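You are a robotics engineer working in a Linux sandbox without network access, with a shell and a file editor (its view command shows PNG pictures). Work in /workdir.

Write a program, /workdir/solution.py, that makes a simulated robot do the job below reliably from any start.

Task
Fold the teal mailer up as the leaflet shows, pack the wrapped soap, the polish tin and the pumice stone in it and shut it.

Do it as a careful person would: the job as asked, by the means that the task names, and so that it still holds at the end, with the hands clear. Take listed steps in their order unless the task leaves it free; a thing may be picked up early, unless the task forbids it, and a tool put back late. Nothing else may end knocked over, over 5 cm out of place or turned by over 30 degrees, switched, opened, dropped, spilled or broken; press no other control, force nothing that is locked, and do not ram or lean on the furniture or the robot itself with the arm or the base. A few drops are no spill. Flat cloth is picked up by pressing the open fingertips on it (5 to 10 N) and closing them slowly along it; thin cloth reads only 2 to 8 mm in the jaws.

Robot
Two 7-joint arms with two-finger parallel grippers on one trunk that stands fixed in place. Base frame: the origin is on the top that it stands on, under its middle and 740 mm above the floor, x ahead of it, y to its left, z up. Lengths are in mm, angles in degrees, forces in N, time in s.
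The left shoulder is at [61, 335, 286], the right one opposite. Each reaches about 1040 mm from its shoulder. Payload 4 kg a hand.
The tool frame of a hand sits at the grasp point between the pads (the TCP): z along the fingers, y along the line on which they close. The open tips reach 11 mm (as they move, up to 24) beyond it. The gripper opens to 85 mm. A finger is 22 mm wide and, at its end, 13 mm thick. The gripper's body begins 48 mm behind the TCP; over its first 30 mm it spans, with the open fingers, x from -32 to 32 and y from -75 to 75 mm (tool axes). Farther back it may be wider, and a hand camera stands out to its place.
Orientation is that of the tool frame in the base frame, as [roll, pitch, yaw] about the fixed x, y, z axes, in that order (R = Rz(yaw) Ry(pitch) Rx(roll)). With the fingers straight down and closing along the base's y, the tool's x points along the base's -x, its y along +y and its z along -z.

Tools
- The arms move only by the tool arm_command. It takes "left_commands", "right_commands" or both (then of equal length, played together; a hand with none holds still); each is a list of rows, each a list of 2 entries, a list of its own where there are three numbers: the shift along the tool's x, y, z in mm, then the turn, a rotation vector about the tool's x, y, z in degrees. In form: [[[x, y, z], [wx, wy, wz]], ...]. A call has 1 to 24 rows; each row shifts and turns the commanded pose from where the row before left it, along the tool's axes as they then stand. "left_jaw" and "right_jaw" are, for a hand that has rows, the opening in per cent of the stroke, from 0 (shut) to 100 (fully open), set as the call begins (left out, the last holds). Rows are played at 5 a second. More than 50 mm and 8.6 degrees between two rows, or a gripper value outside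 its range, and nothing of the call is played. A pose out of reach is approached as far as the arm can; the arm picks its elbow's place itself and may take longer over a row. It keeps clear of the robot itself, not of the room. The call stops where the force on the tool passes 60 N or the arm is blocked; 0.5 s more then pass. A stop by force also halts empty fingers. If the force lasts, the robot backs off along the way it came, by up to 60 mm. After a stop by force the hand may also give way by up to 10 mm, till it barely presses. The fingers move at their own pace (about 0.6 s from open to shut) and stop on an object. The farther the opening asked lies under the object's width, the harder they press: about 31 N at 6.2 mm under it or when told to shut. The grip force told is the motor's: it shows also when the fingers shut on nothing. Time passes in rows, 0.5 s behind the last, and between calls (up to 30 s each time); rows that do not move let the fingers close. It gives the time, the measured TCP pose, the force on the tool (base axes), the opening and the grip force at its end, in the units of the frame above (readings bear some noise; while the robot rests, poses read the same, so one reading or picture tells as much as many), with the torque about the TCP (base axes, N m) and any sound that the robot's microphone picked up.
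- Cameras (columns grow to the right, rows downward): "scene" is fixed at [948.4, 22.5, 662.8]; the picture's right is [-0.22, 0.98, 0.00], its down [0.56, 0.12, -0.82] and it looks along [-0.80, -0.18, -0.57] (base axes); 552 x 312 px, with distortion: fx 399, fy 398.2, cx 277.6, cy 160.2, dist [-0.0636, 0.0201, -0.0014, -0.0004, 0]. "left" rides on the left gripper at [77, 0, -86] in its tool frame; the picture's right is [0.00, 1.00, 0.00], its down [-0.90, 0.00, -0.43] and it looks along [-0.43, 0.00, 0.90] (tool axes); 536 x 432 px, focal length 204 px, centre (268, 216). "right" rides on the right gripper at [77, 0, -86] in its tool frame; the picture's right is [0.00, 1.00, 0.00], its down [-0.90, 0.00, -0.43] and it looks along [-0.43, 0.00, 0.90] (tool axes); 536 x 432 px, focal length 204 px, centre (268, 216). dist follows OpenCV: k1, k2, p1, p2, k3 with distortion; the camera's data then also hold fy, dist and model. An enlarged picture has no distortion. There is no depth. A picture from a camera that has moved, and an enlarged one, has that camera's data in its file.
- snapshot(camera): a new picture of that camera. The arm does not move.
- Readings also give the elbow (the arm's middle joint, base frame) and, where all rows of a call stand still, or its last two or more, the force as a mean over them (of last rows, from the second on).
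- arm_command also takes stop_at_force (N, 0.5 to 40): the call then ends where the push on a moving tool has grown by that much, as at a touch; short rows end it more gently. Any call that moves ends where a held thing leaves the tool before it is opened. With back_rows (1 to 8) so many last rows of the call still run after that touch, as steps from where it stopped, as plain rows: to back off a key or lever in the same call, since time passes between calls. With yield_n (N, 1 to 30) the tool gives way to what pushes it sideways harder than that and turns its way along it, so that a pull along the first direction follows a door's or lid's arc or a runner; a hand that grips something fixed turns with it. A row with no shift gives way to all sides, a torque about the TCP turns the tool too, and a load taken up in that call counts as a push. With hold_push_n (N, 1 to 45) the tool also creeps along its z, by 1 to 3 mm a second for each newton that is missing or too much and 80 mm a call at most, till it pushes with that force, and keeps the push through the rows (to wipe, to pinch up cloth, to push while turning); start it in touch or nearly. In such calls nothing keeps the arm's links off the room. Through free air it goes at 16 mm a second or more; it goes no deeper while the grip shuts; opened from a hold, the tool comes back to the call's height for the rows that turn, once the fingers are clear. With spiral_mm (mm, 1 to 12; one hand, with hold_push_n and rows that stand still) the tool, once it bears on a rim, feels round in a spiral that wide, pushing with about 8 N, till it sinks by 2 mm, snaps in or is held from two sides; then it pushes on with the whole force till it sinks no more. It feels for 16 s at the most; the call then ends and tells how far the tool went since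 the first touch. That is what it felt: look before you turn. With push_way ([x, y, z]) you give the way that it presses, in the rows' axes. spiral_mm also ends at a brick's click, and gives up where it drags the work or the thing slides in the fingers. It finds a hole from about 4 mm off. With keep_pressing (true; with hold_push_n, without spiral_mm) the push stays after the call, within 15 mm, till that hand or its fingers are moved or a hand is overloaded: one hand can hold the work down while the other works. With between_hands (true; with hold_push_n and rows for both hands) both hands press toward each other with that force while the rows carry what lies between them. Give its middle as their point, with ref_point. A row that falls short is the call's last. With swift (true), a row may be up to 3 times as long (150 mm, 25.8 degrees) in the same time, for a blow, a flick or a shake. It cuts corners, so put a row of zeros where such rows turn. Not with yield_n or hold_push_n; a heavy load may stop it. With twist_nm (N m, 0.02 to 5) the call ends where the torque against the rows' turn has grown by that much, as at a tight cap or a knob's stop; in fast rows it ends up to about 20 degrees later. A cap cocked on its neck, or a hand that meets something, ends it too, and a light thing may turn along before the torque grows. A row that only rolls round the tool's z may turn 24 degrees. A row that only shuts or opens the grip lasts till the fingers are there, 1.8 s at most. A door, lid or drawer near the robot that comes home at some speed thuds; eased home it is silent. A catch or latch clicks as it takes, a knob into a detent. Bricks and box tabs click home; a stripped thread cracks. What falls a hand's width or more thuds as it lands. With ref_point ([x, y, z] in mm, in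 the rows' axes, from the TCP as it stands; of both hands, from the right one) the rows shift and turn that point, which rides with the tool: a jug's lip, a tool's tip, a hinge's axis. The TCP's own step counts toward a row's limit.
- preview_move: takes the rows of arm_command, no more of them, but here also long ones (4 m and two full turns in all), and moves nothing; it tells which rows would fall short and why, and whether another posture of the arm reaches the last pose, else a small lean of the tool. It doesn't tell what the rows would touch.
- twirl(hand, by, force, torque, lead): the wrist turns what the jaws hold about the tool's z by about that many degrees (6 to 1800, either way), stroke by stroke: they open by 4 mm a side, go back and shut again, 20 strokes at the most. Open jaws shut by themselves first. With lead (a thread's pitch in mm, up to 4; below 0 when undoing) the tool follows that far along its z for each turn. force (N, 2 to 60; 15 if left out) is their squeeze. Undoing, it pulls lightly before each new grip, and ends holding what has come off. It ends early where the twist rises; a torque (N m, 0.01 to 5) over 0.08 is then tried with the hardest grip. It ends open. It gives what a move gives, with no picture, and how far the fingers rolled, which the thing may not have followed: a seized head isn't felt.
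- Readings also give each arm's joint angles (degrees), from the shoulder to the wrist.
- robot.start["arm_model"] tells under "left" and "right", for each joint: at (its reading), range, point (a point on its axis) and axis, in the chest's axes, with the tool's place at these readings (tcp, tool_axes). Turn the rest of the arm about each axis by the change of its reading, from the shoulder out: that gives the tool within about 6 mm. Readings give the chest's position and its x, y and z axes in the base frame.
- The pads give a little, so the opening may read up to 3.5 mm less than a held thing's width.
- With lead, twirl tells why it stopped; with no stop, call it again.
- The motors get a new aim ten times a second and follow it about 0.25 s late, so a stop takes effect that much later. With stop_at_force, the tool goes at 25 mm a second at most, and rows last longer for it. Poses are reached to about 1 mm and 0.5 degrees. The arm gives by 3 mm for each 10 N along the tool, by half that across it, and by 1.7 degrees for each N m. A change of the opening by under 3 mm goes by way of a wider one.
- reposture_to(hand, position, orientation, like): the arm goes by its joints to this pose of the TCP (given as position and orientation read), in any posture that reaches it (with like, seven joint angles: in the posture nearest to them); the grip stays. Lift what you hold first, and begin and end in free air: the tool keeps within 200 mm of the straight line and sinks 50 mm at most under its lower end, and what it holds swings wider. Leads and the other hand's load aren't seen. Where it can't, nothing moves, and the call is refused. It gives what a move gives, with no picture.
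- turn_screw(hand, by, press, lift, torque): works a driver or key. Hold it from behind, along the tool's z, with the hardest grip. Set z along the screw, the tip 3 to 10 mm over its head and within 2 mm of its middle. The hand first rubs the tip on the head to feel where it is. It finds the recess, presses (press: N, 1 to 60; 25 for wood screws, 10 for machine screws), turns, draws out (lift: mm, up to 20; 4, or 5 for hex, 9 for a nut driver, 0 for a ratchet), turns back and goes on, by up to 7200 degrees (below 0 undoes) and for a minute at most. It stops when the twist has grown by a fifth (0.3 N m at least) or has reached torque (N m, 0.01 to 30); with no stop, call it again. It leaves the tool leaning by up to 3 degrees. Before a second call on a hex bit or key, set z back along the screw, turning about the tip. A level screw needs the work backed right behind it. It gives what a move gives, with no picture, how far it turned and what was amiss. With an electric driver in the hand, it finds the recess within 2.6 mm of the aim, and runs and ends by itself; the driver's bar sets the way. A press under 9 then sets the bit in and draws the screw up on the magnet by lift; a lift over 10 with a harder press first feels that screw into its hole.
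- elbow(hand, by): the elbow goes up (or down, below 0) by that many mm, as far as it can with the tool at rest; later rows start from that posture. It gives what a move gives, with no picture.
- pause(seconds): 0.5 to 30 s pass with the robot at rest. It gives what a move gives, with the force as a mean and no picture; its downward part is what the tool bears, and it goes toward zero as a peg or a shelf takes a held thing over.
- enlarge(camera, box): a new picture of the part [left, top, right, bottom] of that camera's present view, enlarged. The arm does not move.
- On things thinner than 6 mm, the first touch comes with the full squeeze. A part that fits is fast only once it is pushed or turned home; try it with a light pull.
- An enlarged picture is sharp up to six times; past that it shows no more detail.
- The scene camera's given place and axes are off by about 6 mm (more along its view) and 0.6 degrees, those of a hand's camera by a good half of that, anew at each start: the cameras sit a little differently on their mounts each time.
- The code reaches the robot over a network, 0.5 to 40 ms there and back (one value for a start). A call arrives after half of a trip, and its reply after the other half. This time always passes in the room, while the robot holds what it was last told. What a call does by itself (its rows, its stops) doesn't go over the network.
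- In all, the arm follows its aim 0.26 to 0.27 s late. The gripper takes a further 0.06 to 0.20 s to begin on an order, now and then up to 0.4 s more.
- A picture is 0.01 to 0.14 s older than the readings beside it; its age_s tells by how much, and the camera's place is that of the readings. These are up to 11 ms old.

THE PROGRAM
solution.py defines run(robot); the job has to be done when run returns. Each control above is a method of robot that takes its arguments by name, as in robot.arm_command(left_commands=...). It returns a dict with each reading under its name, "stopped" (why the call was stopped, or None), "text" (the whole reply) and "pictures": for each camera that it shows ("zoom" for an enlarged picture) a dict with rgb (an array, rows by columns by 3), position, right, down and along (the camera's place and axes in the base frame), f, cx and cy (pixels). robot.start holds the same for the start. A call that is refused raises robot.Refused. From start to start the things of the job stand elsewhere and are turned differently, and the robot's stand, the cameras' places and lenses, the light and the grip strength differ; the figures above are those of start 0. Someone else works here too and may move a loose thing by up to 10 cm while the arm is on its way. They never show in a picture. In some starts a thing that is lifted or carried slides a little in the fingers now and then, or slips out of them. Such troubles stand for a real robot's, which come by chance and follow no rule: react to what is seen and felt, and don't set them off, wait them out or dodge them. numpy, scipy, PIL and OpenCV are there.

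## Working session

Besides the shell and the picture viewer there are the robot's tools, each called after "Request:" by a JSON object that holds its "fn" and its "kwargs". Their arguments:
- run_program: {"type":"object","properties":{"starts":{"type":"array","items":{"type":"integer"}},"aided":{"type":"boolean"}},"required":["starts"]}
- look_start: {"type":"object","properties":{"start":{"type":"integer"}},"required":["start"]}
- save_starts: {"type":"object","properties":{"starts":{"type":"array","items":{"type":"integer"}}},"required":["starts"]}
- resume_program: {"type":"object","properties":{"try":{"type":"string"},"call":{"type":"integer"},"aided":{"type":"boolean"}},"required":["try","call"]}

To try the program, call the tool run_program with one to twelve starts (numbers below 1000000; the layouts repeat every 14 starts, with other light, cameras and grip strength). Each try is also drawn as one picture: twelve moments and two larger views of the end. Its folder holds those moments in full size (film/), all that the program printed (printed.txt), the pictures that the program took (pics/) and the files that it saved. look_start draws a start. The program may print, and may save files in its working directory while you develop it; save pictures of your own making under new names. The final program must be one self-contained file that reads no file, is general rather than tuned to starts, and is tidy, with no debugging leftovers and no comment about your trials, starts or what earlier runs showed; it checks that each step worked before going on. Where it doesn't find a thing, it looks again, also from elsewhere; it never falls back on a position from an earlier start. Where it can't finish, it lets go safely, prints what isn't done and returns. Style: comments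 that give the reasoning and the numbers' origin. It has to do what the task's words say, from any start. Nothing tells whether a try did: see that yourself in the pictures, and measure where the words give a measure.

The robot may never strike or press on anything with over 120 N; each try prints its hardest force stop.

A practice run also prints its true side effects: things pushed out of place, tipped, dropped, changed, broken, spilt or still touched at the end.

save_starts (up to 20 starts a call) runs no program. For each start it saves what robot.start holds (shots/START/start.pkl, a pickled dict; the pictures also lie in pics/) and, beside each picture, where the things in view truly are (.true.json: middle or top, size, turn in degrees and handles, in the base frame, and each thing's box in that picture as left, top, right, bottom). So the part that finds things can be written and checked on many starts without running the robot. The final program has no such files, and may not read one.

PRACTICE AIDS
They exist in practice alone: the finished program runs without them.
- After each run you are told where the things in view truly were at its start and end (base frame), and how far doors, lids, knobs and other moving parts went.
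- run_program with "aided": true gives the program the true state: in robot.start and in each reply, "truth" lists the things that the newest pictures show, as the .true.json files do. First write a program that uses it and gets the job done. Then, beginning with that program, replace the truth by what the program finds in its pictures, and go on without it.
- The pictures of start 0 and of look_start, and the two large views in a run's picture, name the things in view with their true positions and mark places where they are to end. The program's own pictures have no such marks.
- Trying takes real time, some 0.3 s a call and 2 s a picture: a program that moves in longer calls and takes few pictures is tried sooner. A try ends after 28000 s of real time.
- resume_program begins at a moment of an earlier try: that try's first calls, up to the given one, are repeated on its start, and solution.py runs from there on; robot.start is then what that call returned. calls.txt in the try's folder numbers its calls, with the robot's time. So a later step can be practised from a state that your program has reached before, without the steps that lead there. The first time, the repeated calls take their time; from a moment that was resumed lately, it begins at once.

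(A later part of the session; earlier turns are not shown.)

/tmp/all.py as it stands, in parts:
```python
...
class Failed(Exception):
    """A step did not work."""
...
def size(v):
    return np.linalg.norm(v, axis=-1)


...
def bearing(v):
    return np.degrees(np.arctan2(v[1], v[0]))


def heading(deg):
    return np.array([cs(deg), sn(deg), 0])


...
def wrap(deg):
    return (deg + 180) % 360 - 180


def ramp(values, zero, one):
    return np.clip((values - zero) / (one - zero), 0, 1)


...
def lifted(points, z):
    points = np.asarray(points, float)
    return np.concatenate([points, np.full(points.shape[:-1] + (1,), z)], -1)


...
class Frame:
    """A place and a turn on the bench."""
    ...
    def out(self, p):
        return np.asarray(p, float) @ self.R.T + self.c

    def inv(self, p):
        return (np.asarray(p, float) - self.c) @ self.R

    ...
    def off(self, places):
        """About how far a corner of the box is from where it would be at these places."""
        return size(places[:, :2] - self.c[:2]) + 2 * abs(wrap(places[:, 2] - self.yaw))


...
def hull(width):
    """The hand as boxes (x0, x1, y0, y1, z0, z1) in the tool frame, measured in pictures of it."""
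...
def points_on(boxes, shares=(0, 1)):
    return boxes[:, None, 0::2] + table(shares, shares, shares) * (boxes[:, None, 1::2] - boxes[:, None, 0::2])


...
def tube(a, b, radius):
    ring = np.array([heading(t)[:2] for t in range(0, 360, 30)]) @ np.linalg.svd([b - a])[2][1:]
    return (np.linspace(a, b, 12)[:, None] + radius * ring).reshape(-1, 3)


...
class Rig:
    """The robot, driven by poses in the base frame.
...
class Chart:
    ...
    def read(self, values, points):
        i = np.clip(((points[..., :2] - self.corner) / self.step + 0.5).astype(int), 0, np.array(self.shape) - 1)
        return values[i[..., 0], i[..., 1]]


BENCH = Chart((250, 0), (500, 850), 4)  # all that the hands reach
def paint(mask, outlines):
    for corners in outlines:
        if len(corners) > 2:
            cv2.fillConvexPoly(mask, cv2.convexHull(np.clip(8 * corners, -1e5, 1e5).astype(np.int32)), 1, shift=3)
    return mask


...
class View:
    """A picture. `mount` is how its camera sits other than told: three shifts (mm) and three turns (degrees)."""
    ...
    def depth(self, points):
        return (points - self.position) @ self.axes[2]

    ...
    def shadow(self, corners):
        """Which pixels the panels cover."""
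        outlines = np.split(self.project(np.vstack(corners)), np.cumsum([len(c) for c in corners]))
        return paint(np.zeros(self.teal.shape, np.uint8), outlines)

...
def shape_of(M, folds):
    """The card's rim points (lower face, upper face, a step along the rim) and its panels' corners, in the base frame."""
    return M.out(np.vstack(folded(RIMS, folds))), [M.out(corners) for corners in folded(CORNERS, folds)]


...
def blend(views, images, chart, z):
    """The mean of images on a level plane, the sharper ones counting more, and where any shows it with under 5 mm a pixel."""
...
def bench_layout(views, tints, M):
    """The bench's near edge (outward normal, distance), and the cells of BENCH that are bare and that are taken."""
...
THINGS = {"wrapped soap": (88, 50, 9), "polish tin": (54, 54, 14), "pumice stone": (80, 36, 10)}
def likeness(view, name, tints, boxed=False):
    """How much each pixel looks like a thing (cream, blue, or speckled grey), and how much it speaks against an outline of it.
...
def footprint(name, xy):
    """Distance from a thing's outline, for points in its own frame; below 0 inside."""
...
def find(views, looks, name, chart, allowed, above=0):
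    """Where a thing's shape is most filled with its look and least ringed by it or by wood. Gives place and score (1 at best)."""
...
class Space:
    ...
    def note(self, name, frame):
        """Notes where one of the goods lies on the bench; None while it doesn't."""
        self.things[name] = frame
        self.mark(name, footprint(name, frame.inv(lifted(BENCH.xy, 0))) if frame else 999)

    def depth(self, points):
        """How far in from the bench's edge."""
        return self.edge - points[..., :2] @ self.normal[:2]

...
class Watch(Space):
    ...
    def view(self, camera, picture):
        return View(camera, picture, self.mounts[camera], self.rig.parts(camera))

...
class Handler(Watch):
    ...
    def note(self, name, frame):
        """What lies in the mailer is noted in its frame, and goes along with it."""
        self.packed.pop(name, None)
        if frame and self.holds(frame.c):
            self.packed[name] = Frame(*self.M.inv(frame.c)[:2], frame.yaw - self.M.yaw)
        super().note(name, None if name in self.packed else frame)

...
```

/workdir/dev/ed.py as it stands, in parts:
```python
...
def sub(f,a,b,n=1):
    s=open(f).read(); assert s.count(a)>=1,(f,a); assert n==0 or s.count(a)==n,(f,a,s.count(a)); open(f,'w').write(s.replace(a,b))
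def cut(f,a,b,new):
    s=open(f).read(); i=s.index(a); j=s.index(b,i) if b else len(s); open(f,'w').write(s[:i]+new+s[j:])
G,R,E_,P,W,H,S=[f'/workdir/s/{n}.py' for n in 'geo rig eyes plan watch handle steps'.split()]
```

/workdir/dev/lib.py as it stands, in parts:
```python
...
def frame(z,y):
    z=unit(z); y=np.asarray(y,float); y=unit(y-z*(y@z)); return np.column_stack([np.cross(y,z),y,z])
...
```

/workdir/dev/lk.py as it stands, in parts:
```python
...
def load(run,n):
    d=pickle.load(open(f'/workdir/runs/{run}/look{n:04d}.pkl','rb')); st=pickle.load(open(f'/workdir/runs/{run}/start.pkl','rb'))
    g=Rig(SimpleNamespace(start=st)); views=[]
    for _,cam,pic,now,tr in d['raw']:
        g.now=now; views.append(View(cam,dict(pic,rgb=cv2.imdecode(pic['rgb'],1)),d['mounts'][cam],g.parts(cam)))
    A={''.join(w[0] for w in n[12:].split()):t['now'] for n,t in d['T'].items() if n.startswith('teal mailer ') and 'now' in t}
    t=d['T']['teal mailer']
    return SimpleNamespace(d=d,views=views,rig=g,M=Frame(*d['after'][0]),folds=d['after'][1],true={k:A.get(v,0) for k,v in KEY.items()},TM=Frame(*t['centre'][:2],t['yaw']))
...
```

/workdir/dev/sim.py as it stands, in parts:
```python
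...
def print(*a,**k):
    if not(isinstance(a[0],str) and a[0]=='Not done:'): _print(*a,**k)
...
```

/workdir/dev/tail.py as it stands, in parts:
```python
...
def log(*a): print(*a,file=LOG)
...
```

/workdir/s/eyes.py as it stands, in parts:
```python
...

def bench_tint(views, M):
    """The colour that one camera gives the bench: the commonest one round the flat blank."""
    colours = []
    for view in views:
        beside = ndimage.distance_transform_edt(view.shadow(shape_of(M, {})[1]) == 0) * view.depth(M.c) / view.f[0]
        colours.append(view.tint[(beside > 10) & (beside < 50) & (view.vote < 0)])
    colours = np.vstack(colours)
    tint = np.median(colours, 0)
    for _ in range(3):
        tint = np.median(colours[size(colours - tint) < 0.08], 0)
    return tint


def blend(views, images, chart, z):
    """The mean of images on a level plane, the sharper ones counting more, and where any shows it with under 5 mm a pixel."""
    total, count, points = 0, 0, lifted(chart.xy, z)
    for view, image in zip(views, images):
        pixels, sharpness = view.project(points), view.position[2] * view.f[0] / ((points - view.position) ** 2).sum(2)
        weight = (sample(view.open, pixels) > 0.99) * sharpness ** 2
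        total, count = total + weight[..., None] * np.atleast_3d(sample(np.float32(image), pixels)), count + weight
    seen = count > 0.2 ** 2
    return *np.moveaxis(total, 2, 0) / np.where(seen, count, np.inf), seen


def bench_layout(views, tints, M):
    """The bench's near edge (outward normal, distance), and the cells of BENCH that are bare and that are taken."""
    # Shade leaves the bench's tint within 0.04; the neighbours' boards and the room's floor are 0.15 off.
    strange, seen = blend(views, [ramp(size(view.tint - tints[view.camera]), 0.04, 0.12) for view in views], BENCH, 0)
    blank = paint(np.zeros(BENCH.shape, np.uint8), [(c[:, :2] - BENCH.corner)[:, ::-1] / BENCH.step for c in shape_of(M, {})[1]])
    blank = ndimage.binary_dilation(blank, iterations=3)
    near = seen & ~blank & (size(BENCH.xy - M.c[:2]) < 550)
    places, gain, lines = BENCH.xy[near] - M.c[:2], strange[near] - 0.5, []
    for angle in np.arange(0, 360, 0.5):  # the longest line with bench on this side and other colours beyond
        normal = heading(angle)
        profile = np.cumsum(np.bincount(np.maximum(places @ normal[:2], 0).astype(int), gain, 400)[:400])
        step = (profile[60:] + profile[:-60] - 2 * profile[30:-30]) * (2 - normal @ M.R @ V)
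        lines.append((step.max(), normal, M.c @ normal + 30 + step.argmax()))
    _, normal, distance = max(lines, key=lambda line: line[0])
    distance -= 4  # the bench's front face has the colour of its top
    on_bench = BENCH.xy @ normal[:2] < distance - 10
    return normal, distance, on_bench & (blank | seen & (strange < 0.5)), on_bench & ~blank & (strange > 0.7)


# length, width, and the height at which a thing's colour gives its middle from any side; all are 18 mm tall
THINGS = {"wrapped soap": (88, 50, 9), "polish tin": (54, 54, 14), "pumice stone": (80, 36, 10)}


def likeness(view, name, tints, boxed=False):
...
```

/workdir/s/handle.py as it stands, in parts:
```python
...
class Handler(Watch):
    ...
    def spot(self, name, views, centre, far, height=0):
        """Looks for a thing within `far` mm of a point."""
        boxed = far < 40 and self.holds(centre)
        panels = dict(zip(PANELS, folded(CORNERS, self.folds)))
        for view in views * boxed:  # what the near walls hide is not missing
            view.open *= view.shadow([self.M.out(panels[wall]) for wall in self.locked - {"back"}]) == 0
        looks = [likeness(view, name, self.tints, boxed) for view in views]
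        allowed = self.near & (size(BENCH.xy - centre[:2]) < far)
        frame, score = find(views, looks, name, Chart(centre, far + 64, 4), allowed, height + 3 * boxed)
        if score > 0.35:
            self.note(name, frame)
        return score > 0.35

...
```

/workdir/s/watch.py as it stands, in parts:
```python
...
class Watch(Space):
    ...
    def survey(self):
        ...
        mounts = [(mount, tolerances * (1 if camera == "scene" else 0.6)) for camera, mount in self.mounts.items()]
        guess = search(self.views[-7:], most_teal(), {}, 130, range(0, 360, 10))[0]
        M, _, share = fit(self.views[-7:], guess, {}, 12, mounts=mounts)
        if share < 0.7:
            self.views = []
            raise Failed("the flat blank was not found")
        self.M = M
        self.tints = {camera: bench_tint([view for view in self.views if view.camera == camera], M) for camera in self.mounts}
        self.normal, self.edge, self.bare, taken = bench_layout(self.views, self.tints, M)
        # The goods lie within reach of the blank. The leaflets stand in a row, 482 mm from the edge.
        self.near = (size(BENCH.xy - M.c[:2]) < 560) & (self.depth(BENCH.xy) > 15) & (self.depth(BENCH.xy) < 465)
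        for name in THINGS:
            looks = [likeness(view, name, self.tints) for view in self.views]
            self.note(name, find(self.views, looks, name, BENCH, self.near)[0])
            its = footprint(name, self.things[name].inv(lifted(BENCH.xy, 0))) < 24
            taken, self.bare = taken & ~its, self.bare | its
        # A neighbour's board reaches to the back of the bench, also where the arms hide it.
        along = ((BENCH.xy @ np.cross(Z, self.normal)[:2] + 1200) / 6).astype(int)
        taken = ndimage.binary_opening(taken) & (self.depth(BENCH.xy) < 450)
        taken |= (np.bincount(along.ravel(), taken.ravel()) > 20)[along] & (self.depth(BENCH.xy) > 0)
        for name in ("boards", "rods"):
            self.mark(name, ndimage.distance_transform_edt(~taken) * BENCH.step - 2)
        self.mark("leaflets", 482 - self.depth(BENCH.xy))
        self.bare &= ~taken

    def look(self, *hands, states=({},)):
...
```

```bash
cd /workdir && cat > dev/edge.py <<'EOF'
import sys,glob,json,os; A=sys.argv[1:]; __name__='x'; exec(open('/workdir/dev/lk.py').read())
def surveys():
    seen={}
    for d in sorted(glob.glob('/workdir/runs/*_start*')):
        if os.path.exists(d+'/state02.pkl') and os.path.exists(d+'/pics/001_left.png') and os.path.exists(d+'/start.pkl'): seen[int(d.split('start')[1])]=d
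    return seen
def views_of(d):
    st=pickle.load(open(d+'/start.pkl','rb')); S=pickle.load(open(d+'/state02.pkl','rb')); g=Rig(SimpleNamespace(start=st)); out=[]
    for f in sorted(glob.glob(d+'/pics/*.json')):
        if 'true' in f or os.path.basename(f).startswith('000'): continue
        cam=f.split('_')[-1][:-5]; p=json.load(open(f)); p['rgb']=cv2.imread(f[:-4]+'png')[...,::-1]
        parts=[tube(Z*0,Z*55,52),tube(np.array([-25,0,55]),np.array([-115,0,700]),30)]+[tube(s*(1,1,0),s,52) for s in g.shoulder.values()]
        if cam!='scene':
            r,dn,al=(np.array(p[k]) for k in('right','down','along')); R=np.column_stack([-.9*dn-.43*al,r,-.43*dn+.9*al]); q=np.array(p['position'])-R@(77,0,-86)
            parts+=list(points_on(hull(85)[:-5])@R.T+q)
        out.append(View(cam,p,S[1]['mounts'][cam],parts))
        if sum(v.camera=='scene' for v in out)==2: break
    return out,Frame(*S[2]),S[1],S[5]
if A and A[0]=='list':
    for n,d in sorted(surveys().items(),key=lambda x:(x[0]%14,x[0])):
        try:
            S=pickle.load(open(d+'/state02.pkl','rb')); print(n%14,n,round(bearing(S[1]['normal']),1),round(S[1]['edge']),end=' | ')
        except Exception as e: print(n,'ERR',e,end=' | ')
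EOF
python3 dev/edge.py list
```

```text
0 14 -44.0 364 | 0 56 -44.0 364 | 0 70 -45.0 358 | 1 1 0.0 359 | 1 71 0.0 355 | 2 16 0.5 353 | 2 44 0.0 357 | 2 86 0.0 360 | 3 3 0.0 364 | 3 31 0.0 359 | 3 45 0.0 360 | 3 87 0.0 359 | 4 32 0.0 407 | 4 46 0.0 405 | 4 88 0.0 406 | 5 5 0.0 407 | 5 47 0.0 408 | 5 89 -0.5 407 | 6 6 -45.0 356 | 6 48 -45.0 364 | 6 90 -46.0 361 | 7 21 -45.0 356 | 7 49 -46.0 364 | 7 63 -45.0 367 | 7 77 -45.0 361 | 8 8 0.0 355 | 8 36 0.0 360 | 8 50 0.0 360 | 8 92 0.5 361 | 9 9 0.0 359 | 9 79 0.0 364 | 10 10 0.0 359 | 10 94 0.0 359 | 11 11 0.0 408 | 11 39 0.0 408 | 11 53 0.0 408 | 11 81 0.0 407 | 12 54 0.0 353 | 12 82 0.5 356 | 13 13 -0.5 366 | 13 55 0.0 364 | 13 97 -89.5 705 | 
```

```bash
cd /workdir && cat > dev/edge2.py <<'EOF'
exec(open('/workdir/dev/edge.py').read())
def lines_of(strange,seen,M):
    blank = paint(np.zeros(BENCH.shape, np.uint8), [(c[:, :2] - BENCH.corner)[:, ::-1] / BENCH.step for c in shape_of(M, {})[1]])
    blank = ndimage.binary_dilation(blank, iterations=3)
    near = seen & ~blank & (size(BENCH.xy - M.c[:2]) < 550)
    places, gain, lines = BENCH.xy[near] - M.c[:2], strange[near] - 0.5, []
    for angle in np.arange(0, 360, 0.5):
        normal = heading(angle)
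        profile = np.cumsum(np.bincount(np.maximum(places @ normal[:2], 0).astype(int), gain, 400)[:400])
        step = (profile[60:] + profile[:-60] - 2 * profile[30:-30]) * (2 - normal @ M.R @ V)
        lines.append((step, wrap(angle), M.c @ normal + 30 + np.arange(len(step))-4, -normal@M.R@V))
    return lines
def judge(lines,ang,dist,lim):
    good=bad=0; best=(0,)
    for st,a,d,c in lines:
        if c<lim: continue
        ok=(abs(a-ang)<6)&(abs(d-dist)<40)
        good=max(good,st[ok].max(initial=0)); bad=max(bad,st[~ok].max(initial=0)); best=max(best,(st.max(),a,d[st.argmax()]))
    return f'{good:5.0f}/{bad:4.0f} {best[1]-ang:4.1f} {best[2]-dist:3.0f}'
def level(view,M):
    beside = ndimage.distance_transform_edt(view.shadow(shape_of(M, {})[1]) == 0) * view.depth(M.c) / view.f[0]
    l=np.log(view.rgb.sum(2)+24); ring=(beside>10)&(beside<50)&(view.vote<0)
    return l-(np.percentile(l[ring],65) if ring.any() else 0)
for n,d in sorted(surveys().items(),key=lambda x:(x[0]%14,x[0]))[int(A[0])::int(A[1])]:
    views,M,S,T=views_of(d); ang=-45 if n%14 in(0,6,7) else 0; dist=410 if n%14 in(4,5,11) else 360; t=S['tints']; out=[]
    s0,seen=blend(views,[ramp(size(v.tint-t[v.camera]),.04,.12) for v in views],BENCH,0); L=lines_of(s0,seen,M)
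    out+=[judge(L,ang,dist,-2),judge(L,ang,dist,.8)]
    s1,seen=blend(views,[ramp(np.hypot(size(v.tint-t[v.camera]),.25*level(v,M)),.04,.12) for v in views],BENCH,0); L=lines_of(s1,seen,M)
    out+=[judge(L,ang,dist,.8)]
    print(f'{n%14:2} {n:2}',*out,sep=' | ',flush=True)
EOF
export OMP_NUM_THREADS=1; (python3 dev/edge2.py 0 2 > /tmp/e0 2>&1 & python3 dev/edge2.py 1 2 > /tmp/e1 2>&1; wait); sort -n /tmp/e0 /tmp/e1
```

```text
 0 14 |  2077/ 848  1.0   4 |  2077/ 848  1.0   4 |  3447/1001  0.5  -2
 0 56 |  2560/1426  1.0   3 |  2560/1426  1.0   3 |  3608/1188  0.0  -1
 0 70 |  3710/1145  0.0  -2 |  3710/1145  0.0  -2 |  4018/1333  0.0  -2
 1  1 |  3194/1202  0.0  -1 |  3194/1175  0.0  -1 |  3161/1165  0.0  -5
 1 71 |  2285/1221  0.0  -5 |  2285/ 704  0.0  -5 |  2550/ 802  0.0  -5
 2 16 |  2852/1186  0.5  -7 |  2852/1073  0.5  -7 |  3196/1360  0.5  -7
 2 44 |  2439/1126  0.0  -3 |  2439/1006  0.0  -3 |  3176/1538  0.0  -5
 2 86 |  2946/1164  0.0  -0 |  2946/1120  0.0  -0 |  3825/1519  0.0  -4
 3  3 |  2023/1234  0.0   4 |  2023/1173  0.0   4 |  2373/1153  0.0  -0
 3 31 |  2020/1298  0.0  -1 |  2020/1016  0.0  -1 |  2339/ 943  0.0  -1
 3 45 |  1684/1155  0.0  -0 |  1684/1155  0.0  -0 |  1994/ 939  0.0  -0
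 3 87 |  2022/1136  0.0  -1 |  2022/ 999  0.0  -1 |  2167/1020  0.0  -1
 4 32 |  3472/1320  0.0  -3 |  3472/1320  0.0  -3 |  3932/1504  0.0  -7
 4 46 |  3349/1347  0.0  -5 |  3349/1347  0.0  -5 |  3744/1408  0.0  -3
 4 88 |  3175/1238  0.0  -4 |  3175/1238  0.0  -4 |  3824/1280  0.0  -2
 5  5 |  3101/1392  0.0  -3 |  3101/1392  0.0  -3 |  3616/1469  0.0  -3
 5 47 |  3169/1458  0.0  -2 |  3169/1458  0.0  -2 |  3867/1494  0.0  -2
 5 89 |  3291/1342 -0.5  -3 |  3291/1342 -0.5  -3 |  3671/1537  0.0  -2
 6  6 |  3160/1211  0.0  -4 |  3160/1211  0.0  -4 |  3802/1248  0.0  -4
 6 48 |  2180/ 939  0.0   4 |  2180/ 768  0.0   4 |  3246/1044  0.0  -5
 6 90 |  1907/ 921  0.0  -1 |  1907/ 743  0.0  -1 |  3148/1094  0.0  -4
 7 21 |  1675/ 906  0.0  -4 |  1675/ 906  0.0  -4 |  1960/1147  0.0  -4
 7 49 |  1425/ 927 -1.0   4 |  1425/ 927 -1.0   4 |  2184/1075  0.0  -1
 7 63 |  1977/1025  0.0   7 |  1977/1025  0.0   7 |  2537/1160  0.0  -2
 7 77 |  2311/1192  0.0   1 |  2311/1192  0.0   1 |  2638/1323  0.0  -2
 8  8 |  2625/ 992  0.0  -5 |  2625/ 943  0.0  -5 |  3181/1024  0.0  -5
 8 36 |  2749/1001  0.0  -0 |  2749/1001  0.0  -0 |  3334/1024  0.0  -4
 8 50 |  2764/1115  0.0  -0 |  2764/1115  0.0  -0 |  2960/1055  0.0  -0
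 8 92 |  2272/1037  0.5   1 |  2272/1037  0.5   1 |  2810/1017  0.0  -0
 9  9 |  2221/1232  0.0  -1 |  2221/1232  0.0  -1 |  2375/1242  0.0  -1
 9 79 |  2029/1113  0.0   4 |  2029/1087  0.0   4 |  2314/1147  0.0  -0
10 10 |  2457/1062  0.0  -1 |  2457/1062  0.0  -1 |  2742/1047  0.0  -5
10 94 |  2754/1364  0.0  -1 |  2754/1364  0.0  -1 |  3214/1309  0.0  -5
11 11 |  2548/1116  0.0  -2 |  2548/1116  0.0  -2 |  3307/1234  0.0  -2
11 39 |  2989/1164  0.0  -2 |  2989/1164  0.0  -2 |  3248/1263  0.0  -2
11 53 |  2895/1204  0.0  -2 |  2895/1204  0.0  -2 |  3473/1298  0.0  -2
11 81 |  2913/1276  0.0  -3 |  2913/1276  0.0  -3 |  3239/1454  0.0  -3
12 54 |  3157/1366  0.0  -7 |  3157/1366  0.0  -7 |  3995/1540  0.0  -5
12 82 |  3052/1265  0.5  -4 |  3052/1265  0.5  -4 |  3587/1332  0.5  -4
13 13 |  1843/1334 -0.5   6 |  1843/1210 -0.5   6 |  2161/1378 -0.5   3
13 55 |  2164/1054  0.0   4 |  2164/1054  0.0   4 |  2446/1161  0.0  -0
13 97 |   689/ 977 -89.5 342 |   689/ 738  9.0 -106 |  1545/ 953  0.5  -3
```

```bash
cd /workdir && python3 - <<'EOF'
exec(open('dev/ed.py').read())
cut(E_,'def bench_tint(views, M):','def blend(views','''def round_blank(view, M):
    """The pixels that show the bench just beside the flat blank."""
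    beside = ndimage.distance_transform_edt(view.shadow(shape_of(M, {})[1]) == 0) * view.depth(M.c) / view.f[0]
    return (beside > 10) & (beside < 50) & (view.vote < 0)


def bench_tint(views, M):
    """The colour that one camera gives the bench: the commonest one round the flat blank."""
    colours = np.vstack([view.tint[round_blank(view, M)] for view in views])
    tint = np.median(colours, 0)
    for _ in range(3):
        tint = np.median(colours[size(colours - tint) < 0.08], 0)
    return tint


''')
EOF
grep -n "def blend" -A3 s/eyes.py | head; python3 - <<'EOF'
exec(open('/workdir/dev/ed.py').read())
import inspect; print(open('/workdir/dev/ed.py').read())
EOF
```

```text
179:def blend(views, images, chart, z):
180-    """The mean of images on a level plane, the sharper ones counting more, and where any shows it with under 5 mm a pixel."""
181-    total, count, points = 0, 0, lifted(chart.xy, z)
182-    for view, image in zip(views, images):
import re
def sub(f,a,b,n=1):
    s=open(f).read(); assert s.count(a)>=1,(f,a); assert n==0 or s.count(a)==n,(f,a,s.count(a)); open(f,'w').write(s.replace(a,b))
def cut(f,a,b,new):
    s=open(f).read(); i=s.index(a); j=s.index(b,i) if b else len(s); open(f,'w').write(s[:i]+new+s[j:])
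G,R,E_,P,W,H,S=[f'/workdir/s/{n}.py' for n in 'geo rig eyes plan watch handle steps'.split()]
```

```bash
cd /workdir && python3 - <<'EOF'
exec(open('dev/ed.py').read())
cut(E_,'''    # Shade leaves the bench's tint within 0.04''','''    on_bench = BENCH.xy''','''    def unlike_bench(view, shade):
        """Shade leaves the bench's tint within 0.04, and the neighbours' boards are 0.15 off."""
        light, beside = np.log(view.rgb.sum(2) + 24), round_blank(view, M)
        darker = np.percentile(light[beside], 65) - light if beside.any() else 0
        return ramp(np.hypot(size(view.tint - tints[view.camera]), shade * darker), 0.04, 0.12)

    # The room's floor may have the bench's tint, so for the edge brightness counts too.
    (strange, seen), (beyond, _) = (blend(views, [unlike_bench(view, shade) for view in views], BENCH, 0) for shade in (0, 0.25))
    blank = paint(np.zeros(BENCH.shape, np.uint8), [(c[:, :2] - BENCH.corner)[:, ::-1] / BENCH.step for c in shape_of(M, {})[1]])
    blank = ndimage.binary_dilation(blank, iterations=3)
    near = seen & ~blank & (size(BENCH.xy - M.c[:2]) < 550)
    places, gain, lines = BENCH.xy[near] - M.c[:2], beyond[near] - 0.5, []
    for angle in np.arange(-45, 45, 0.5):  # the longest line before the blank with bench on this side and other colours beyond
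        normal = heading(M.yaw - 90 + angle)
        profile = np.cumsum(np.bincount(np.maximum(places @ normal[:2], 0).astype(int), gain, 400)[:400])
        step = profile[60:] + profile[:-60] - 2 * profile[30:-30]
        lines.append((step.max(), normal, M.c @ normal + 30 + step.argmax()))
    _, normal, distance = max(lines, key=lambda line: line[0])
    distance -= 2  # the bench's front face has the colour of its top
''')
sub(E_,'''are bare and that are taken."""
    def unlike''','''are bare and that are taken."""
    def unlike''')
EOF
cat > dev/edge3.py <<'EOF'
exec(open('/workdir/dev/edge.py').read())
for n,d in sorted(surveys().items(),key=lambda x:(x[0]%14,x[0]))[int(A[0])::int(A[1])]:
    views,M,S,T=views_of(d); ang=-45 if n%14 in(0,6,7) else 0; dist=410 if n%14 in(4,5,11) else 360; t=S['tints']; out=[]
    normal,edge,bare,taken=bench_layout(views,t,M); depth=edge-BENCH.xy@normal[:2]
    near=(size(BENCH.xy-M.c[:2])<560)&(depth>15)&(depth<465)
    for name in THINGS:
        f,sc=find(views,[likeness(v,name,t) for v in views],name,BENCH,near); out.append(f"{sc:.2f} {size(f.c[:2]-T[name]['centre'][:2]) if name in T else -1:3.0f}")
    print(f'{n%14:2} {n:2} {bearing(normal)-ang:4.1f} {edge-dist:3.0f}',*out,sep=' | ',flush=True)
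EOF
export OMP_NUM_THREADS=1; (python3 dev/edge3.py 0 2 > /tmp/e0 2>&1 & python3 dev/edge3.py 1 2 > /tmp/e1 2>&1; wait); sort -n /tmp/e0 /tmp/e1 | paste - -
```

```text
 0 14  0.6   2 | 0.69   1 | 0.84   0 | 0.67   2	 0 56  0.1  -1 | 0.69   1 | 0.82   1 | 0.73   1
 0 70  0.2  -1 | 0.75   1 | 0.67   1 | 0.50   2	 1  1 -0.1  -2 | 0.68   1 | 0.77   2 | 0.62   4
 1 71 -0.1  -1 | 0.68   1 | 0.79   1 | 0.63   0	 2 16  0.1  -2 | 0.76   4 | 0.83   3 | 0.67   4
 2 44 -0.1  -1 | 0.69   1 | 0.81   1 | 0.66   0	 2 86 -0.2  -2 | 0.60   1 | 0.81   1 | 0.63   2
 3  3  0.4  -1 | 0.73   1 | 0.78   1 | 0.62   5	 3 31 -0.3   1 | 0.68   1 | 0.69   1 | 0.69   2
 3 45 -0.1   2 | 0.67   2 | 0.71   1 | 0.64   3	 3 87  0.3  -0 | 0.72   1 | 0.74   2 | 0.61   4
 4 32  0.2  -6 | 0.63   1 | 0.83   1 | 0.52   8	 4 46  0.2  -1 | 0.64   2 | 0.83   1 | 0.57   4
 4 88  0.3  -2 | 0.71   2 | 0.82   1 | 0.55   6	 5  5 -0.1   0 | 0.74   1 | 0.81   1 | 0.52   2
 5 47  0.0  -0 | 0.72   2 | 0.81   2 | 0.50   8	 5 89 -0.2  -2 | 0.72   2 | 0.78   2 | 0.54   6
 6  6 -0.1  -2 | 0.72   1 | 0.81   1 | 0.66   1	 6 48  0.1  -1 | 0.73   1 | 0.80   1 | 0.60   3
 6 90  0.1  -2 | 0.79   0 | 0.79   1 | 0.64   1	 7 21  0.1  -2 | 0.59   2 | 0.78   1 | 0.73   1
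 7 49 -0.4  -1 | 0.67   1 | 0.73   1 | 0.73   1	 7 63  0.2  -1 | 0.58   1 | 0.75   1 | 0.70   1
 7 77 -0.2   3 | 0.76   1 | 0.77   1 | 0.71   1	 8  8  0.2  -3 | 0.68   1 | 0.74   2 | 0.57   4
 8 36  0.2  -1 | 0.69   1 | 0.71   0 | 0.49   6	 8 50  0.3  -1 | 0.70   1 | 0.72   1 | 0.56   2
 8 92  0.2  -1 | 0.72   0 | 0.81   1 | 0.56   5	 9  9 -0.3   0 | 0.75   1 | 0.81   1 | 0.56   2
 9 79 -0.1   2 | 0.71   1 | 0.81   3 | 0.60   4	10 10 -0.4   0 | 0.77   0 | 0.81   1 | 0.62   2
10 94 -0.2  -2 | 0.74   2 | 0.80   1 | 0.59   4	11 11  0.1  -0 | 0.72   0 | 0.74   1 | 0.54   4
11 39  0.3  -2 | 0.75   1 | 0.77   0 | 0.51  11	11 53  0.2  -0 | 0.74   0 | 0.78   1 | 0.48   6
11 81 -0.3  -2 | 0.71   2 | 0.75   1 | 0.51   8	12 54 -0.0  -3 | 0.57   6 | 0.66   1 | 0.58   8
12 82  0.4  -2 | 0.53   2 | 0.67   1 | 0.58   7	13 13 -0.5   5 | 0.63   7 | 0.79   4 | 0.64   3
13 55 -0.3   6 | 0.71   4 | 0.79   4 | 0.61   3	13 97  0.7  -5 | 0.52   4 | 0.70   4 | 0.59   2
```

```bash
cd /workdir && for r in 86 87 92 94; do echo "# $r"; ./sm2 090_start$r | cut -c1-150 | head -60; done 2>&1 | head -120
```

```text
# 86

## 090_start86
 | 1 find mailer and goods | 2 lift front wall 2.1 | 3 fold front wall 1.4 | 4 raise back wall 2.5* 2.2* 1.4 | 5 fold back wall 2.2* 3.9* 4.2* 3.6* 3.
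# 87

## 090_start87
 | 1 find mailer and goods | 2 lift front wall 3.7* 2.3 | 3 fold front wall 1.2 | 4 raise back wall 1.4* 1.3* 0.7 | 5 fold back wall 0.8* 0.4 | 6 fold
# 92

## 090_start92
 | 1 find mailer and goods | 2 lift front wall 3.2 | 3 fold front wall 2.0 | 4 raise back wall 1.5* 1.4* 0.7 | 5 fold back wall 0.8* 0.4 | 6 fold firs
# 94

## 090_start94
 | 1 find mailer and goods | 2 lift front wall 2.8 FAILED stopped in row 3 (left hand): the force on the tool passed its limit at 60 N (the readings a
```

```bash
cd /workdir && python3 - <<'EOF'
exec(open('dev/ed.py').read())
sub(W,'''self.normal, self.edge, self.bare, taken = bench_layout''','''self.normal, self.edge, bare, taken = bench_layout''')
sub(W,'''            looks = [likeness(view, name, self.tints) for view in self.views]
            self.note(name, find(self.views, looks, name, BENCH, self.near)[0])
            its = footprint(name, self.things[name].inv(lifted(BENCH.xy, 0))) < 24
            taken, self.bare = taken & ~its, self.bare | its
''','''            frame, score = find(self.views, [likeness(view, name, self.tints) for view in self.views], name, BENCH, self.near)
            if score < SURE:
                raise Failed(f"the {name} was not found")
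            self.note(name, frame)
            its = footprint(name, frame.inv(lifted(BENCH.xy, 0))) < 24
            taken, bare = taken & ~its, bare | its
''')
sub(W,'''        self.bare &= ~taken
''','''        self.bare = bare & ~taken
''')
sub(E_,'''"pumice stone": (80, 36, 10)}
''','''"pumice stone": (80, 36, 10)}
SURE = 0.35  # the least score for a find: a thing in plain view gets 0.5 to 0.8, bare bench about 0
''')
sub(H,'''        if score > 0.35:
            self.note(name, frame)
        return score > 0.35''','''        if score > SURE:
            self.note(name, frame)
        return score > SURE''')
EOF
grep -n "self.bare" s/*.py | cut -c1-140; ./sm2 090_start86 | fold -w 220; grep -n "FAILED" -B7 -A3 runs/090_start86/log.txt | grep -v "swing\|elbow" | sed 's/  */ /g' | cut -c1-220 | head -40
```

```text
s/handle.py:405:        roomy = ndimage.distance_transform_edt(self.bare & self.near) * BENCH.step > length / 2
s/plan.py:91:        self.normal, self.edge, self.bare = U, np.inf, None
s/steps.py:504:            [step("find the mailer and the goods", lambda: self.bare is not None, self.survey)],
s/watch.py:83:        self.bare = bare & ~taken

## 090_start86
 | 1 find mailer and goods | 2 lift front wall 2.1 | 3 fold front wall 1.4 | 4 raise back wall 2.5* 2.2* 1.4 | 5 fold back wall 2.2* 3.9* 4.2* 3.6* 3.5* 2.3 | 6 fold first front ear 1.6* FAILED the mailer is not to be ma
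de out | 7 fold first front ear 5.2* 4.3* 3.9* 1.1 | 8 fold first back ear 6.4* 6.2* 4.9 | 9 roll first side wall 2.7* 2.0 5.8* 1.5* 1.4* 1.5* 1.1* 0.0 10.6* 12.5* 12.9* 10.6* 15.1* 16.2* 16.9* 17.8* 20.9* 22.7* 18.3* 23
.5* 25.7* 23.4* 24.1* FAILED the mailer does not come to rest at a good place | 10 roll first side wall 2.2* 2.0* 1.3 6.6* 4.6* 3.4* 8.2* 6.8* 6.8* 6.9* 7.0* 6.4* 3.0 | 11 fold second front ear 1.6* 1.7* 1.8* 1.9* 1.9* 1
.6* 0.4 | 12 fold second back ear 0.5 | 13 roll second side wall 0.5 | 14 pack wrapped soap 0.7* 0.3 0.3 | 15 push wrapped soap aside 0.0 | 16 pack polish tin 0.5 | 17 push polish tin aside 0.0 | 18 pack pumice stone 0.0
 | 19 fold first wing 1.6* 0.8 | 20 fold second wing 1.4* 0.5 | 21 fold tuck flap 1.4* 0.8 | 22 shut lid 0.9* 0.6
198- look#264 [ 253.6 -214.3 -1.9] dM=[0, 1],-0.1 share 0.00 fw=72/68 rfe=-10/-11 lfe=-11/-10 bw=84/82 rbe=-13/-12 lbe=-12/-12 l=-28/-27 0.2s
199-265 365s take R[70,-57,85] F[0,0,0] w60.1 dM=[0, 1],-0.1 
200-266 367s take R[70,-57,30] F[0,1,0] w60.1 dM=[0, 1],-0.1 
201-267 369s take R[70,-57,26] F[0,-1,2] w3.0 dM=[1, -1],-0.1 fw=90 bw=80 
202-268 374s bring R[142,-61,28] F[2,2,0] w5.3 dM=[55, -79],50.9,tilt1 row=1 bw=74 
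203-269 378s bring R[147,-70,26] F[3,4,0] w19.7 dM=[60, -89],51.9,tilt4 fw=92 bw=69 rbe=-10 l=-30 
204- look#271 [ 339.6 -360. 90. ] dM=[55, 29],-40.0,tilt4 share 0.00 fw=90/92 rfe=-10/-11 lfe=-11/-10 bw=84/69 rbe=-13/-10 lbe=-12/-12 l=-28/-30 0.2s
205:FAILED the mailer is not to be made out
206-272 378s withdraw L[332,184,259] F[0,-1,0] w84.7 (rF[4,-5,2]) dM=[55, 29],-40.0,tilt4 
207-273 380s let_go R[71,-58,29] F[0,0,0] w44.1 dM=[66, 27],-40.0,tilt1 fw=74 REACH : row 1 (row 1: the arm can't take that pose from this posture; short by 0.0 mm and 3.0 degrees)
208-274 381s let_go R[70,-56,88] F[0,0,0] w44.1 dM=[67, 26],-40.0 fw=68 bw=74 
--
416- plan 20.87 at [230.2 -40.6 -6.5] left [for=0 sid=15] hold [u=-70 v=-56.5 cam=180 for=0 sid=-15] 3.0s
417- plan 22.70 at [238.2 -26.4 4.5] right [for=15 sid=15] hold [u=-70 v=-56.5 cam=180 for=0 sid=-15] 2.3s
418- plan 18.29 at [ 233.3 -156.2 0.5] right [for=15 sid=15] hold [u=-70 v=-56.5 cam=180 for=0 sid=-15] 2.4s
419- plan 23.53 at [189.3 -22.1 -3.6] left [for=0 sid=15] hold [u=-35 v=-56.5 cam=180 for=0 sid=-15] 2.6s
420- plan 25.73 at [184.4 -31.9 -7.7] left [for=0 sid=15] hold [u=-35 v=-56.5 cam=180 for=0 sid=-15] 3.7s
421- plan 23.43 at [ 231.5 -137.8 3.3] right [for=15 sid=15] hold [u=-70 v=-56.5 cam=180 for=0 sid=-15] 2.5s
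422- plan 24.12 at [ 239.5 -147.6 -0.8] right [for=15 sid=15] hold [u=-70 v=-56.5 cam=180 for=0 sid=-15] 2.4s
423:FAILED the mailer does not come to rest at a good place
424-540 792s withdraw L[380,-202,247] F[0,0,0] w44.0 dM=[0, -1],-0.3 
425-541 794s let_go R[-70,-57,30] F[0,-1,0] w44.1 dM=[0, 1],-0.3 fw=68 
426-542 795s let_go R[-71,-57,90] F[0,1,0] w44.1 dM=[0, 1],-0.3 
```

```bash
cd /workdir && sed -n '188,198p;209,222p' runs/090_start86/log.txt | sed 's/  */ /g' | cut -c1-200; echo ...; W=170 ./lg 090_start86 9 10 | grep "plan\|look\|FAILED\|===\|bring\|see\|preview\|NOWAY\|STOP" | cut -c1-150 | head -90
```

```text
250 344s fold_back L[-117,-2,81] F[0,0,14] w2.6 R[37,-613,247] F[0,0,0] w44.1 dM=[3, -3],1.8,tilt1 lbe=-28 l=-58 bw=148 
251 346s fold_back L[-117,34,104] F[1,-1,3] w2.6 dM=[4, 8],2.8,tilt1 lbe=-12 l=-27 bw=116 
252 348s fold_back L[-120,36,115] F[0,0,-1] w85.1 dM=[4, -1],6.8 low=0 bw=93 
253 351s fold_back L[-120,61,226] F[0,0,0] w84.7 dM=[4, -2],6.8 bw=82 
 look#255 [ 253.3 -213.3 -2. ] dM=[1, 0],0.0 share 0.00 fw=76/68 rfe=-10/-11 lfe=-11/-10 bw=82/82 rbe=-15/0 lbe=-13/-12 l=-27/-27 0.5s
=== 6 fold the first front ear call 255 t 351 cpu 50
 plan 1.63 at [ 287.6 -336. 90. ] left [las=15 tur=90 sid=15 ahe=0 for=0] hold [u=-70 v=-56.5 cam=180 for=0 sid=0] 2.4s
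258 358s travel L[-105,182,259] F[1,0,1] w84.7 dM=[1, 0],0.0 
259 elbow right [-60, 30, 24, 76, -12, 77, 70] 
262 364s travel R[70,-57,86] F[0,0,0] w60.1 dM=[1, 0],0.0 row=-2 rbe=-12 
 look#264 [ 253.6 -214.3 -1.9] dM=[0, 1],-0.1 share 0.00 fw=72/68 rfe=-10/-11 lfe=-11/-10 bw=84/82 rbe=-13/-12 lbe=-12/-12 l=-28/-27 0.2s
275 elbow right [-13, 24, -26, 122, 18, 37, 61] 
278 387s travel R[-311,207,247] F[0,0,-1] w44.1 OFF[16, 23, -1] dM=[67, 26],-40.0 
279 388s settle R[-328,185,250] F[0,-1,0] w44.1 dM=[67, 26],-40.0 
280 elbow right [-64, 11, 13, 102, -3, 68, 63] 
283 394s travel L[135,40,306] F[-1,-1,0] w84.7 dM=[67, 26],-40.0 llw=1 
284 elbow left [75, 45, 24, 40, -17, 98, -68] 
286 elbow left [75, 45, 24, 40, -17, 98, -68] 
289 398s travel L[88,80,250] F[0,1,1] w85.2 dM=[67, 26],-40.0 
291 elbow right [-64, 11, 13, 102, -3, 68, 63] 
294 401s travel R[-463,149,249] F[1,0,0] w44.1 dM=[67, 26],-40.0 
297 403s travel L[104,152,305] F[-1,0,-1] w84.4 dM=[67, 26],-40.0 
301 405s travel L[266,166,260] F[-1,0,1] w84.4 dM=[67, 26],-40.0 
304 408s travel R[-94,37,295] F[0,-1,0] w44.1 dM=[67, 26],-40.0 
308 411s travel R[-8,-24,237] F[0,0,0] w44.1 dM=[67, 26],-40.0 
...
=== 9 roll the first side wall call 462 t 646 cpu 106
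 plan 2.74 at [ 230.7 -177.8 -4. ] right [tur=0 sid=15 for=25] hold [u=-70 v=-56.5 cam=180 for=0 sid=15] 2.4s
 look#475 [ 229.7 -152.8 -4.1] [1,0],0.1 share 0.00 fw=75/68 rfe=93/93 lfe=-11/-10 bw=71/70 rbe=93/90 lbe=-10/-9 l=-31/-30 0.2s
479 666s bring L[-68,-82,30] F[0,0,2] w3.1 [2,-26],0.1 
 look#481 [ 228.9 -177.3 -4.9] [1,-2],0.9 share 0.00 fw=94/90 rfe=93/93 lfe=-4/-10 bw=72/71 rbe=93/90 lbe=-10/-9 l=-31/-30 0.2s
 plan 2.05 at [ 228.9 -177.3 -4.9] stay right [tur=0 sid=15 for=25] hold [u=-70 v=-56.5 cam=180 for=0 sid=15] 1.9s
 look#492 [ 230.9 -180.6 -3.7] [0,2],-0.3 share 0.00 fw=93/90 rfe=93/93 lfe=-5/-10 bw=72/71 rbe=93/90 lbe=-10/-9 l=-30/-30 0.1s
 look#497 [ 231.1 -181.2 -3.7] [0,2],-0.3 share 0.00 fw=93/90 rfe=93/93 lfe=-6/-10 bw=84/82 rbe=93/90 lbe=-10/-9 l=-30/-30 0.2s
 plan 5.79 at [ 282.7 -297.8 86. ] left [for=0 sid=15] hold [u=-70 v=-56.5 cam=180 for=0 sid=-15] 2.5s
 plan 1.48 at [ 230.7 -321.8 175.9] left [u=-70 v=-56.5 cam=180 for=0 sid=15] hold [None] 1.1s
 plan 1.44 at [ 225.7 -499.7 6.9] right [u=35 v=-56.5 cam=0 for=0 sid=0] hold [None] 0.9s
 look#512 [ 230.8 -178.9 -4.1] [0,2],0.1 share 0.00 fw=73/68 rfe=93/93 lfe=-7/-10 bw=82/80 rbe=93/90 lbe=-10/-9 l=-31/-30 0.2s
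517 727s bring R[153,-138,32] F[0,0,0] w2.7 [92,-114],37.1,tilt2 fw=88 bw=76 
518 729s bring R[186,-160,30] F[0,0,0] w2.7 [121,-149],49.1 
 look#520 [ 339.5 -336.1 45.1] [1,-1],-0.1 share 0.00 fw=90/90 rfe=93/93 lfe=-8/-10 bw=76/76 rbe=93/90 lbe=-9/-9 l=-30/-30 0.1s
 plan 1.52 at [ 225.7 -451.7 126.9] right [u=-70 v=-56.5 cam=180 for=0 sid=0] hold [None] 1.0s
 look#528 [ 338.8 -335.2 45.7] [1,1],-0.7 share 0.00 fw=72/68 rfe=93/93 lfe=-9/-10 bw=77/77 rbe=94/90 lbe=-7/-9 l=-29/-30 0.2s
533 752s bring R[-51,-117,31] F[0,0,0] w2.8 [-47,-27],49.3,tilt2 fw=88 
534 757s bring R[-31,-120,28] F[0,1,0] w2.8 [-87,-50],89.3 
 look#536 [ 314.4 -431.6 135.1] [0,1],-0.1 share 0.00 fw=93/89 rfe=93/93 lfe=-9/-10 bw=77/76 rbe=94/90 lbe=-3/-9 l=-31/-30 0.2s
 plan 1.05 at [ 225.7 -451.7 126.9] right [u=-70 v=-56.5 cam=180 for=0 sid=0] hold [None] 0.4s
537 761s bring R[-28,32,28] F[0,1,0] w2.8 [48,78],-8.1 fw=90 
 look#539 [ 224.5 -452.7 127.3] [0,0],-0.3 share 0.00 fw=93/90 rfe=93/93 lfe=-9/-10 bw=77/76 rbe=94/90 lbe=-5/-9 l=-31/-30 0.2s
 plan 0.00 at [ 224.5 -452.7 127.3] stay right [u=-70 v=-56.5 cam=180 for=0 sid=0] hold [None] 0.1s
 plan 10.57 at [243.7 -57.8 -4. ] right [for=15 sid=15] hold [u=-70 v=-56.5 cam=180 for=0 sid=-15] 3.1s
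 plan 12.51 at [238.7 -91.7 6.9] right [for=15 sid=15] hold [u=-70 v=-56.5 cam=180 for=0 sid=-15] 2.2s
 plan 12.88 at [ 233.8 -125.5 2.8] right [for=15 sid=15] hold [u=-70 v=-56.5 cam=180 for=0 sid=-15] 2.2s
 plan 10.63 at [ 241.9 -159.4 -1.2] right [for=15 sid=15] hold [u=-70 v=-56.5 cam=180 for=0 sid=-15] 2.6s
 plan 15.13 at [236.9 -25.2 -5.2] right [for=15 sid=15] hold [u=-70 v=-56.5 cam=180 for=0 sid=-15] 2.3s
 plan 16.22 at [ 232. -131. 5.7] right [for=15 sid=15] hold [u=-70 v=-56.5 cam=180 for=0 sid=-15] 2.2s
 plan 16.86 at [ 240. -140.9 1.7] right [for=15 sid=15] hold [u=-70 v=-56.5 cam=180 for=0 sid=-15] 3.1s
 plan 17.80 at [235.1 -30.7 -2.4] right [for=15 sid=15] hold [u=-70 v=-56.5 cam=180 for=0 sid=-15] 3.2s
 plan 20.87 at [230.2 -40.6 -6.5] left [for=0 sid=15] hold [u=-70 v=-56.5 cam=180 for=0 sid=-15] 3.0s
 plan 22.70 at [238.2 -26.4 4.5] right [for=15 sid=15] hold [u=-70 v=-56.5 cam=180 for=0 sid=-15] 2.3s
 plan 18.29 at [ 233.3 -156.2 0.5] right [for=15 sid=15] hold [u=-70 v=-56.5 cam=180 for=0 sid=-15] 2.4s
 plan 23.53 at [189.3 -22.1 -3.6] left [for=0 sid=15] hold [u=-35 v=-56.5 cam=180 for=0 sid=-15] 2.6s
 plan 25.73 at [184.4 -31.9 -7.7] left [for=0 sid=15] hold [u=-35 v=-56.5 cam=180 for=0 sid=-15] 3.7s
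 plan 23.43 at [ 231.5 -137.8 3.3] right [for=15 sid=15] hold [u=-70 v=-56.5 cam=180 for=0 sid=-15] 2.5s
 plan 24.12 at [ 239.5 -147.6 -0.8] right [for=15 sid=15] hold [u=-70 v=-56.5 cam=180 for=0 sid=-15] 2.4s
FAILED the mailer does not come to rest at a good place
 look#581 [ 223.4 -453.2 126.6] [0,-1],0.4 share 0.00 fw=72/68 rfe=94/93 lfe=-10/-10 bw=77/76 rbe=95/90 lbe=-7/-9 l=-31/-30 5.9s
=== 10 roll the first side wall call 581 t 824 cpu 227
 plan 2.20 at [ 277.7 -451.7 96.9] left [tur=45 sid=15 for=10] hold [u=-35 v=-56.5 cam=180 for=0 sid=0] 1.5s
 look#586 [ 223.7 -453.8 126.8] [0,-1],0.2 share 0.00 fw=72/68 rfe=94/93 lfe=-10/-10 bw=77/76 rbe=95/90 lbe=-7/-9 l=-31/-30 0.2s
591 843s bring R[-115,-99,28] F[0,0,0] w2.6 [-41,-51],-6.8 
 look#593 [ 288.6 -456.4 120.2] [0,-1],-0.2 share 0.00 fw=93/90 rfe=94/93 lfe=-9/-10 bw=77/75 rbe=95/90 lbe=-7/-9 l=-31/-30 0.1s
 plan 1.97 at [ 277.7 -451.7 96.9] left [tur=45 sid=15 for=10] hold [u=-70 v=-56.5 cam=180 for=0 sid=0] 1.8s
594 848s bring R[-75,-16,28] F[0,0,0] w2.6 [10,8],-23.2 
 look#596 [ 276.3 -452.6 97. ] [0,-1],0.0 share 0.00 fw=93/90 rfe=94/93 lfe=-9/-10 bw=76/75 rbe=96/90 lbe=-6/-9 l=-30/-30 0.2s
 plan 1.30 at [ 276.3 -452.6 97. ] stay left [tur=45 sid=15 for=10] hold [u=-70 v=-56.5 cam=180 for=0 sid=0] 0.8s
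 look#603 [ 278.2 -452.8 96.6] [1,1],0.4 share 0.00 fw=93/90 rfe=94/93 lfe=-6/-10 bw=75/75 rbe=96/90 lbe=-7/-9 l=-30/-30 0.2s
 look#608 [ 278.4 -452.7 96.6] [0,1],0.4 share 0.00 fw=92/90 rfe=94/93 lfe=-3/-10 bw=83/92 rbe=96/87 lbe=-7/-9 l=-30/-30 0.2s
 plan 6.57 at [ 277.7 -283.7 96.9] left [for=0 sid=0] hold [u=-70 v=-56.5 cam=180 for=0 sid=-15] 3.0s
 see wrapped soap [286. -57. -6.] true [286.0,-56.0,9.0] 175.0
 see wrapped soap [285. -59. -4.] true [286.0,-56.0,9.0] 175.0
 plan 4.56 at [ 277.7 -283.7 96.9] left [for=0 sid=0] hold [u=-70 v=-56.5 cam=180 for=0 sid=-15] 2.7s
 see pumice stone [191. -50. 1.] true [191.0,-50.0,9.0] 0.0
 see pumice stone [192. -51. 1.] true [191.0,-50.0,9.0] 0.0
 plan 3.44 at [ 277.7 -283.7 96.9] left [for=0 sid=0] hold [u=-70 v=-56.5 cam=180 for=0 sid=-15] 2.6s
 look#683 [ 276.8 -452.9 96.6] [0,1],-0.6 share 0.00 fw=73/68 rfe=94/93 lfe=-9/-10 bw=80/80 rbe=96/87 lbe=-7/-9 l=-29/-30 0.2s
687 996s bring R[7,-98,27] F[-3,-1,2] w4.2 [61,-29],11.4,tilt1 bw=76 
 look#689 [ 297.8 -389.5 108.5] [0,-1],-0.5,tilt1 share 0.00 fw=92/90 rfe=94/93 lfe=-8/-10 bw=77/76 rbe=96/87 lbe=-7/-9 l=-31/-30 0.3s
 plan 8.21 at [225.7 -43.7 -8.1] left [for=0 sid=15] hold [u=-70 v=-56.5 cam=180 for=0 sid=-15] 2.9s
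 see polish tin [114. -38. 0.] true [114.0,-36.0,9.0] -25.0
 see polish tin [114. -37. 0.] true [114.0,-36.0,9.0] -25.0
 plan 6.83 at [225.7 -43.7 -8.1] left [for=0 sid=15] hold [u=-70 v=-56.5 cam=180 for=0 sid=-15] 2.3s
 look#730 [ 296.9 -390.7 108.6] [0,0],-0.6 share 0.00 fw=73/68 rfe=94/93 lfe=-10/-10 bw=77/77 rbe=96/87 lbe=-6/-9 l=-29/-30 0.1s
734 1069s bring R[-92,-74,27] F[-2,0,2] w2.8 [-9,-42],-18.6 
 look#736 [ 338.1 -385.5 90.4] [0,-2],-0.4 share 0.00 fw=92/90 rfe=94/93 lfe=-8/-10 bw=78/77 rbe=96/87 lbe=-7/-9 l=-31/-30 0.2s
 plan 6.84 at [225.7 -43.7 -8.1] left [for=0 sid=15] hold [u=-70 v=-56.5 cam=180 for=0 sid=-15] 3.3s
 see wrapped soap [ 108. -149. 88.] true [109.0,-151.0,9.0] 90.0
 see wrapped soap [ 108. -147. 89.] true [109.0,-151.0,9.0] 90.0
 plan 6.92 at [225.7 -43.7 -8.1] left [for=0 sid=15] hold [u=-70 v=-56.5 cam=180 for=0 sid=-15] 2.1s
 see wrapped soap [ 46. -150. 46.] true [47.0,-153.0,9.0] 45.0
 see wrapped soap [ 45. -150. 45.] true [47.0,-153.0,9.0] 45.0
 plan 6.98 at [225.7 -43.7 -8.1] left [for=0 sid=15] hold [u=-70 v=-56.5 cam=180 for=0 sid=-15] 2.0s
 look#797 [ 338.5 -386.7 89.9] [1,0],0.1 share 0.00 fw=72/68 rfe=94/93 lfe=-9/-10 bw=77/77 rbe=96/87 lbe=-7/-9 l=-30/-30 0.2s
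807 1168s bring R[137,-49,27] F[1,1,0] w3.0 [146,17],-37.9,tilt1 fw=88 
808 1174s bring R[247,-12,27] F[0,0,1] w3.0 [296,33],-77.9,tilt1 
809 1176s bring R[283,4,25] F[-1,0,4] w3.0 [340,38],-89.9 fw=90 
 look#811 [300.5 -49.3 0.5] [1,2],-0.5 share 0.00 fw=92/90 rfe=94/93 lfe=-10/-10 bw=77/76 rbe=96/87 lbe=-7/-9 l=-30/-30 0.1s
 plan 6.40 at [225.7 -43.7 -8.1] left [for=0 sid=15] hold [u=-70 v=-56.5 cam=180 for=0 sid=-15] 1.9s
813 1182s bring R[-49,-53,25] F[-1,0,1] w3.0 [-73,9],-9.5 bw=81 
 look#815 [226.5 -43.9 -8.2] [0,3],-0.8 share 0.00 fw=92/90 rfe=94/93 lfe=-10/-10 bw=81/81 rbe=96/87 lbe=-8/-9 l=-29/-30 0.1s
 plan 2.95 at [226.5 -43.9 -8.2] stay left [for=0 sid=15] hold [u=-70 v=-56.5 cam=180 for=0 sid=-15] 1.5s
 look#826 [226.5 -42.6 -8.2] [0,3],-0.8 share 0.00 fw=73/68 rfe=94/93 lfe=-10/-10 bw=81/80 rbe=96/87 lbe=-8/-9 l=-30/-29 0.1s
 look#838 [225.6 -42.6 -7.2] [0,1],-0.8 share 0.00 fw=90/90 rfe=94/93 lfe=-10/-10 bw=81/81 rbe=96/87 lbe=-8/-9 l=-31/-29 0.1s
845 1217s bite L[203,-26,1] F[2,0,0] w54.2 lean[-7.2 -0.1] [-3,1],-0.8 STOP stopped in row 3 (left hand): the held thing left the tool 
 look#857 [220.7 -39. -7.5] [1,-1],-0.5 share 0.00 fw=89/90 rfe=94/93 lfe=-11/-10 bw=80/79 rbe=96/87 lbe=-10/-9 l=-31/-29 row=44/34 rwt=5/1 riw=4/24 0
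861 1253s roll L[84,24,45] F[1,0,-1] w45.1 [1,0],0.5 rwt=10 riw=111 STOP stopped in row 3 (left hand): the held thing left the tool 
```

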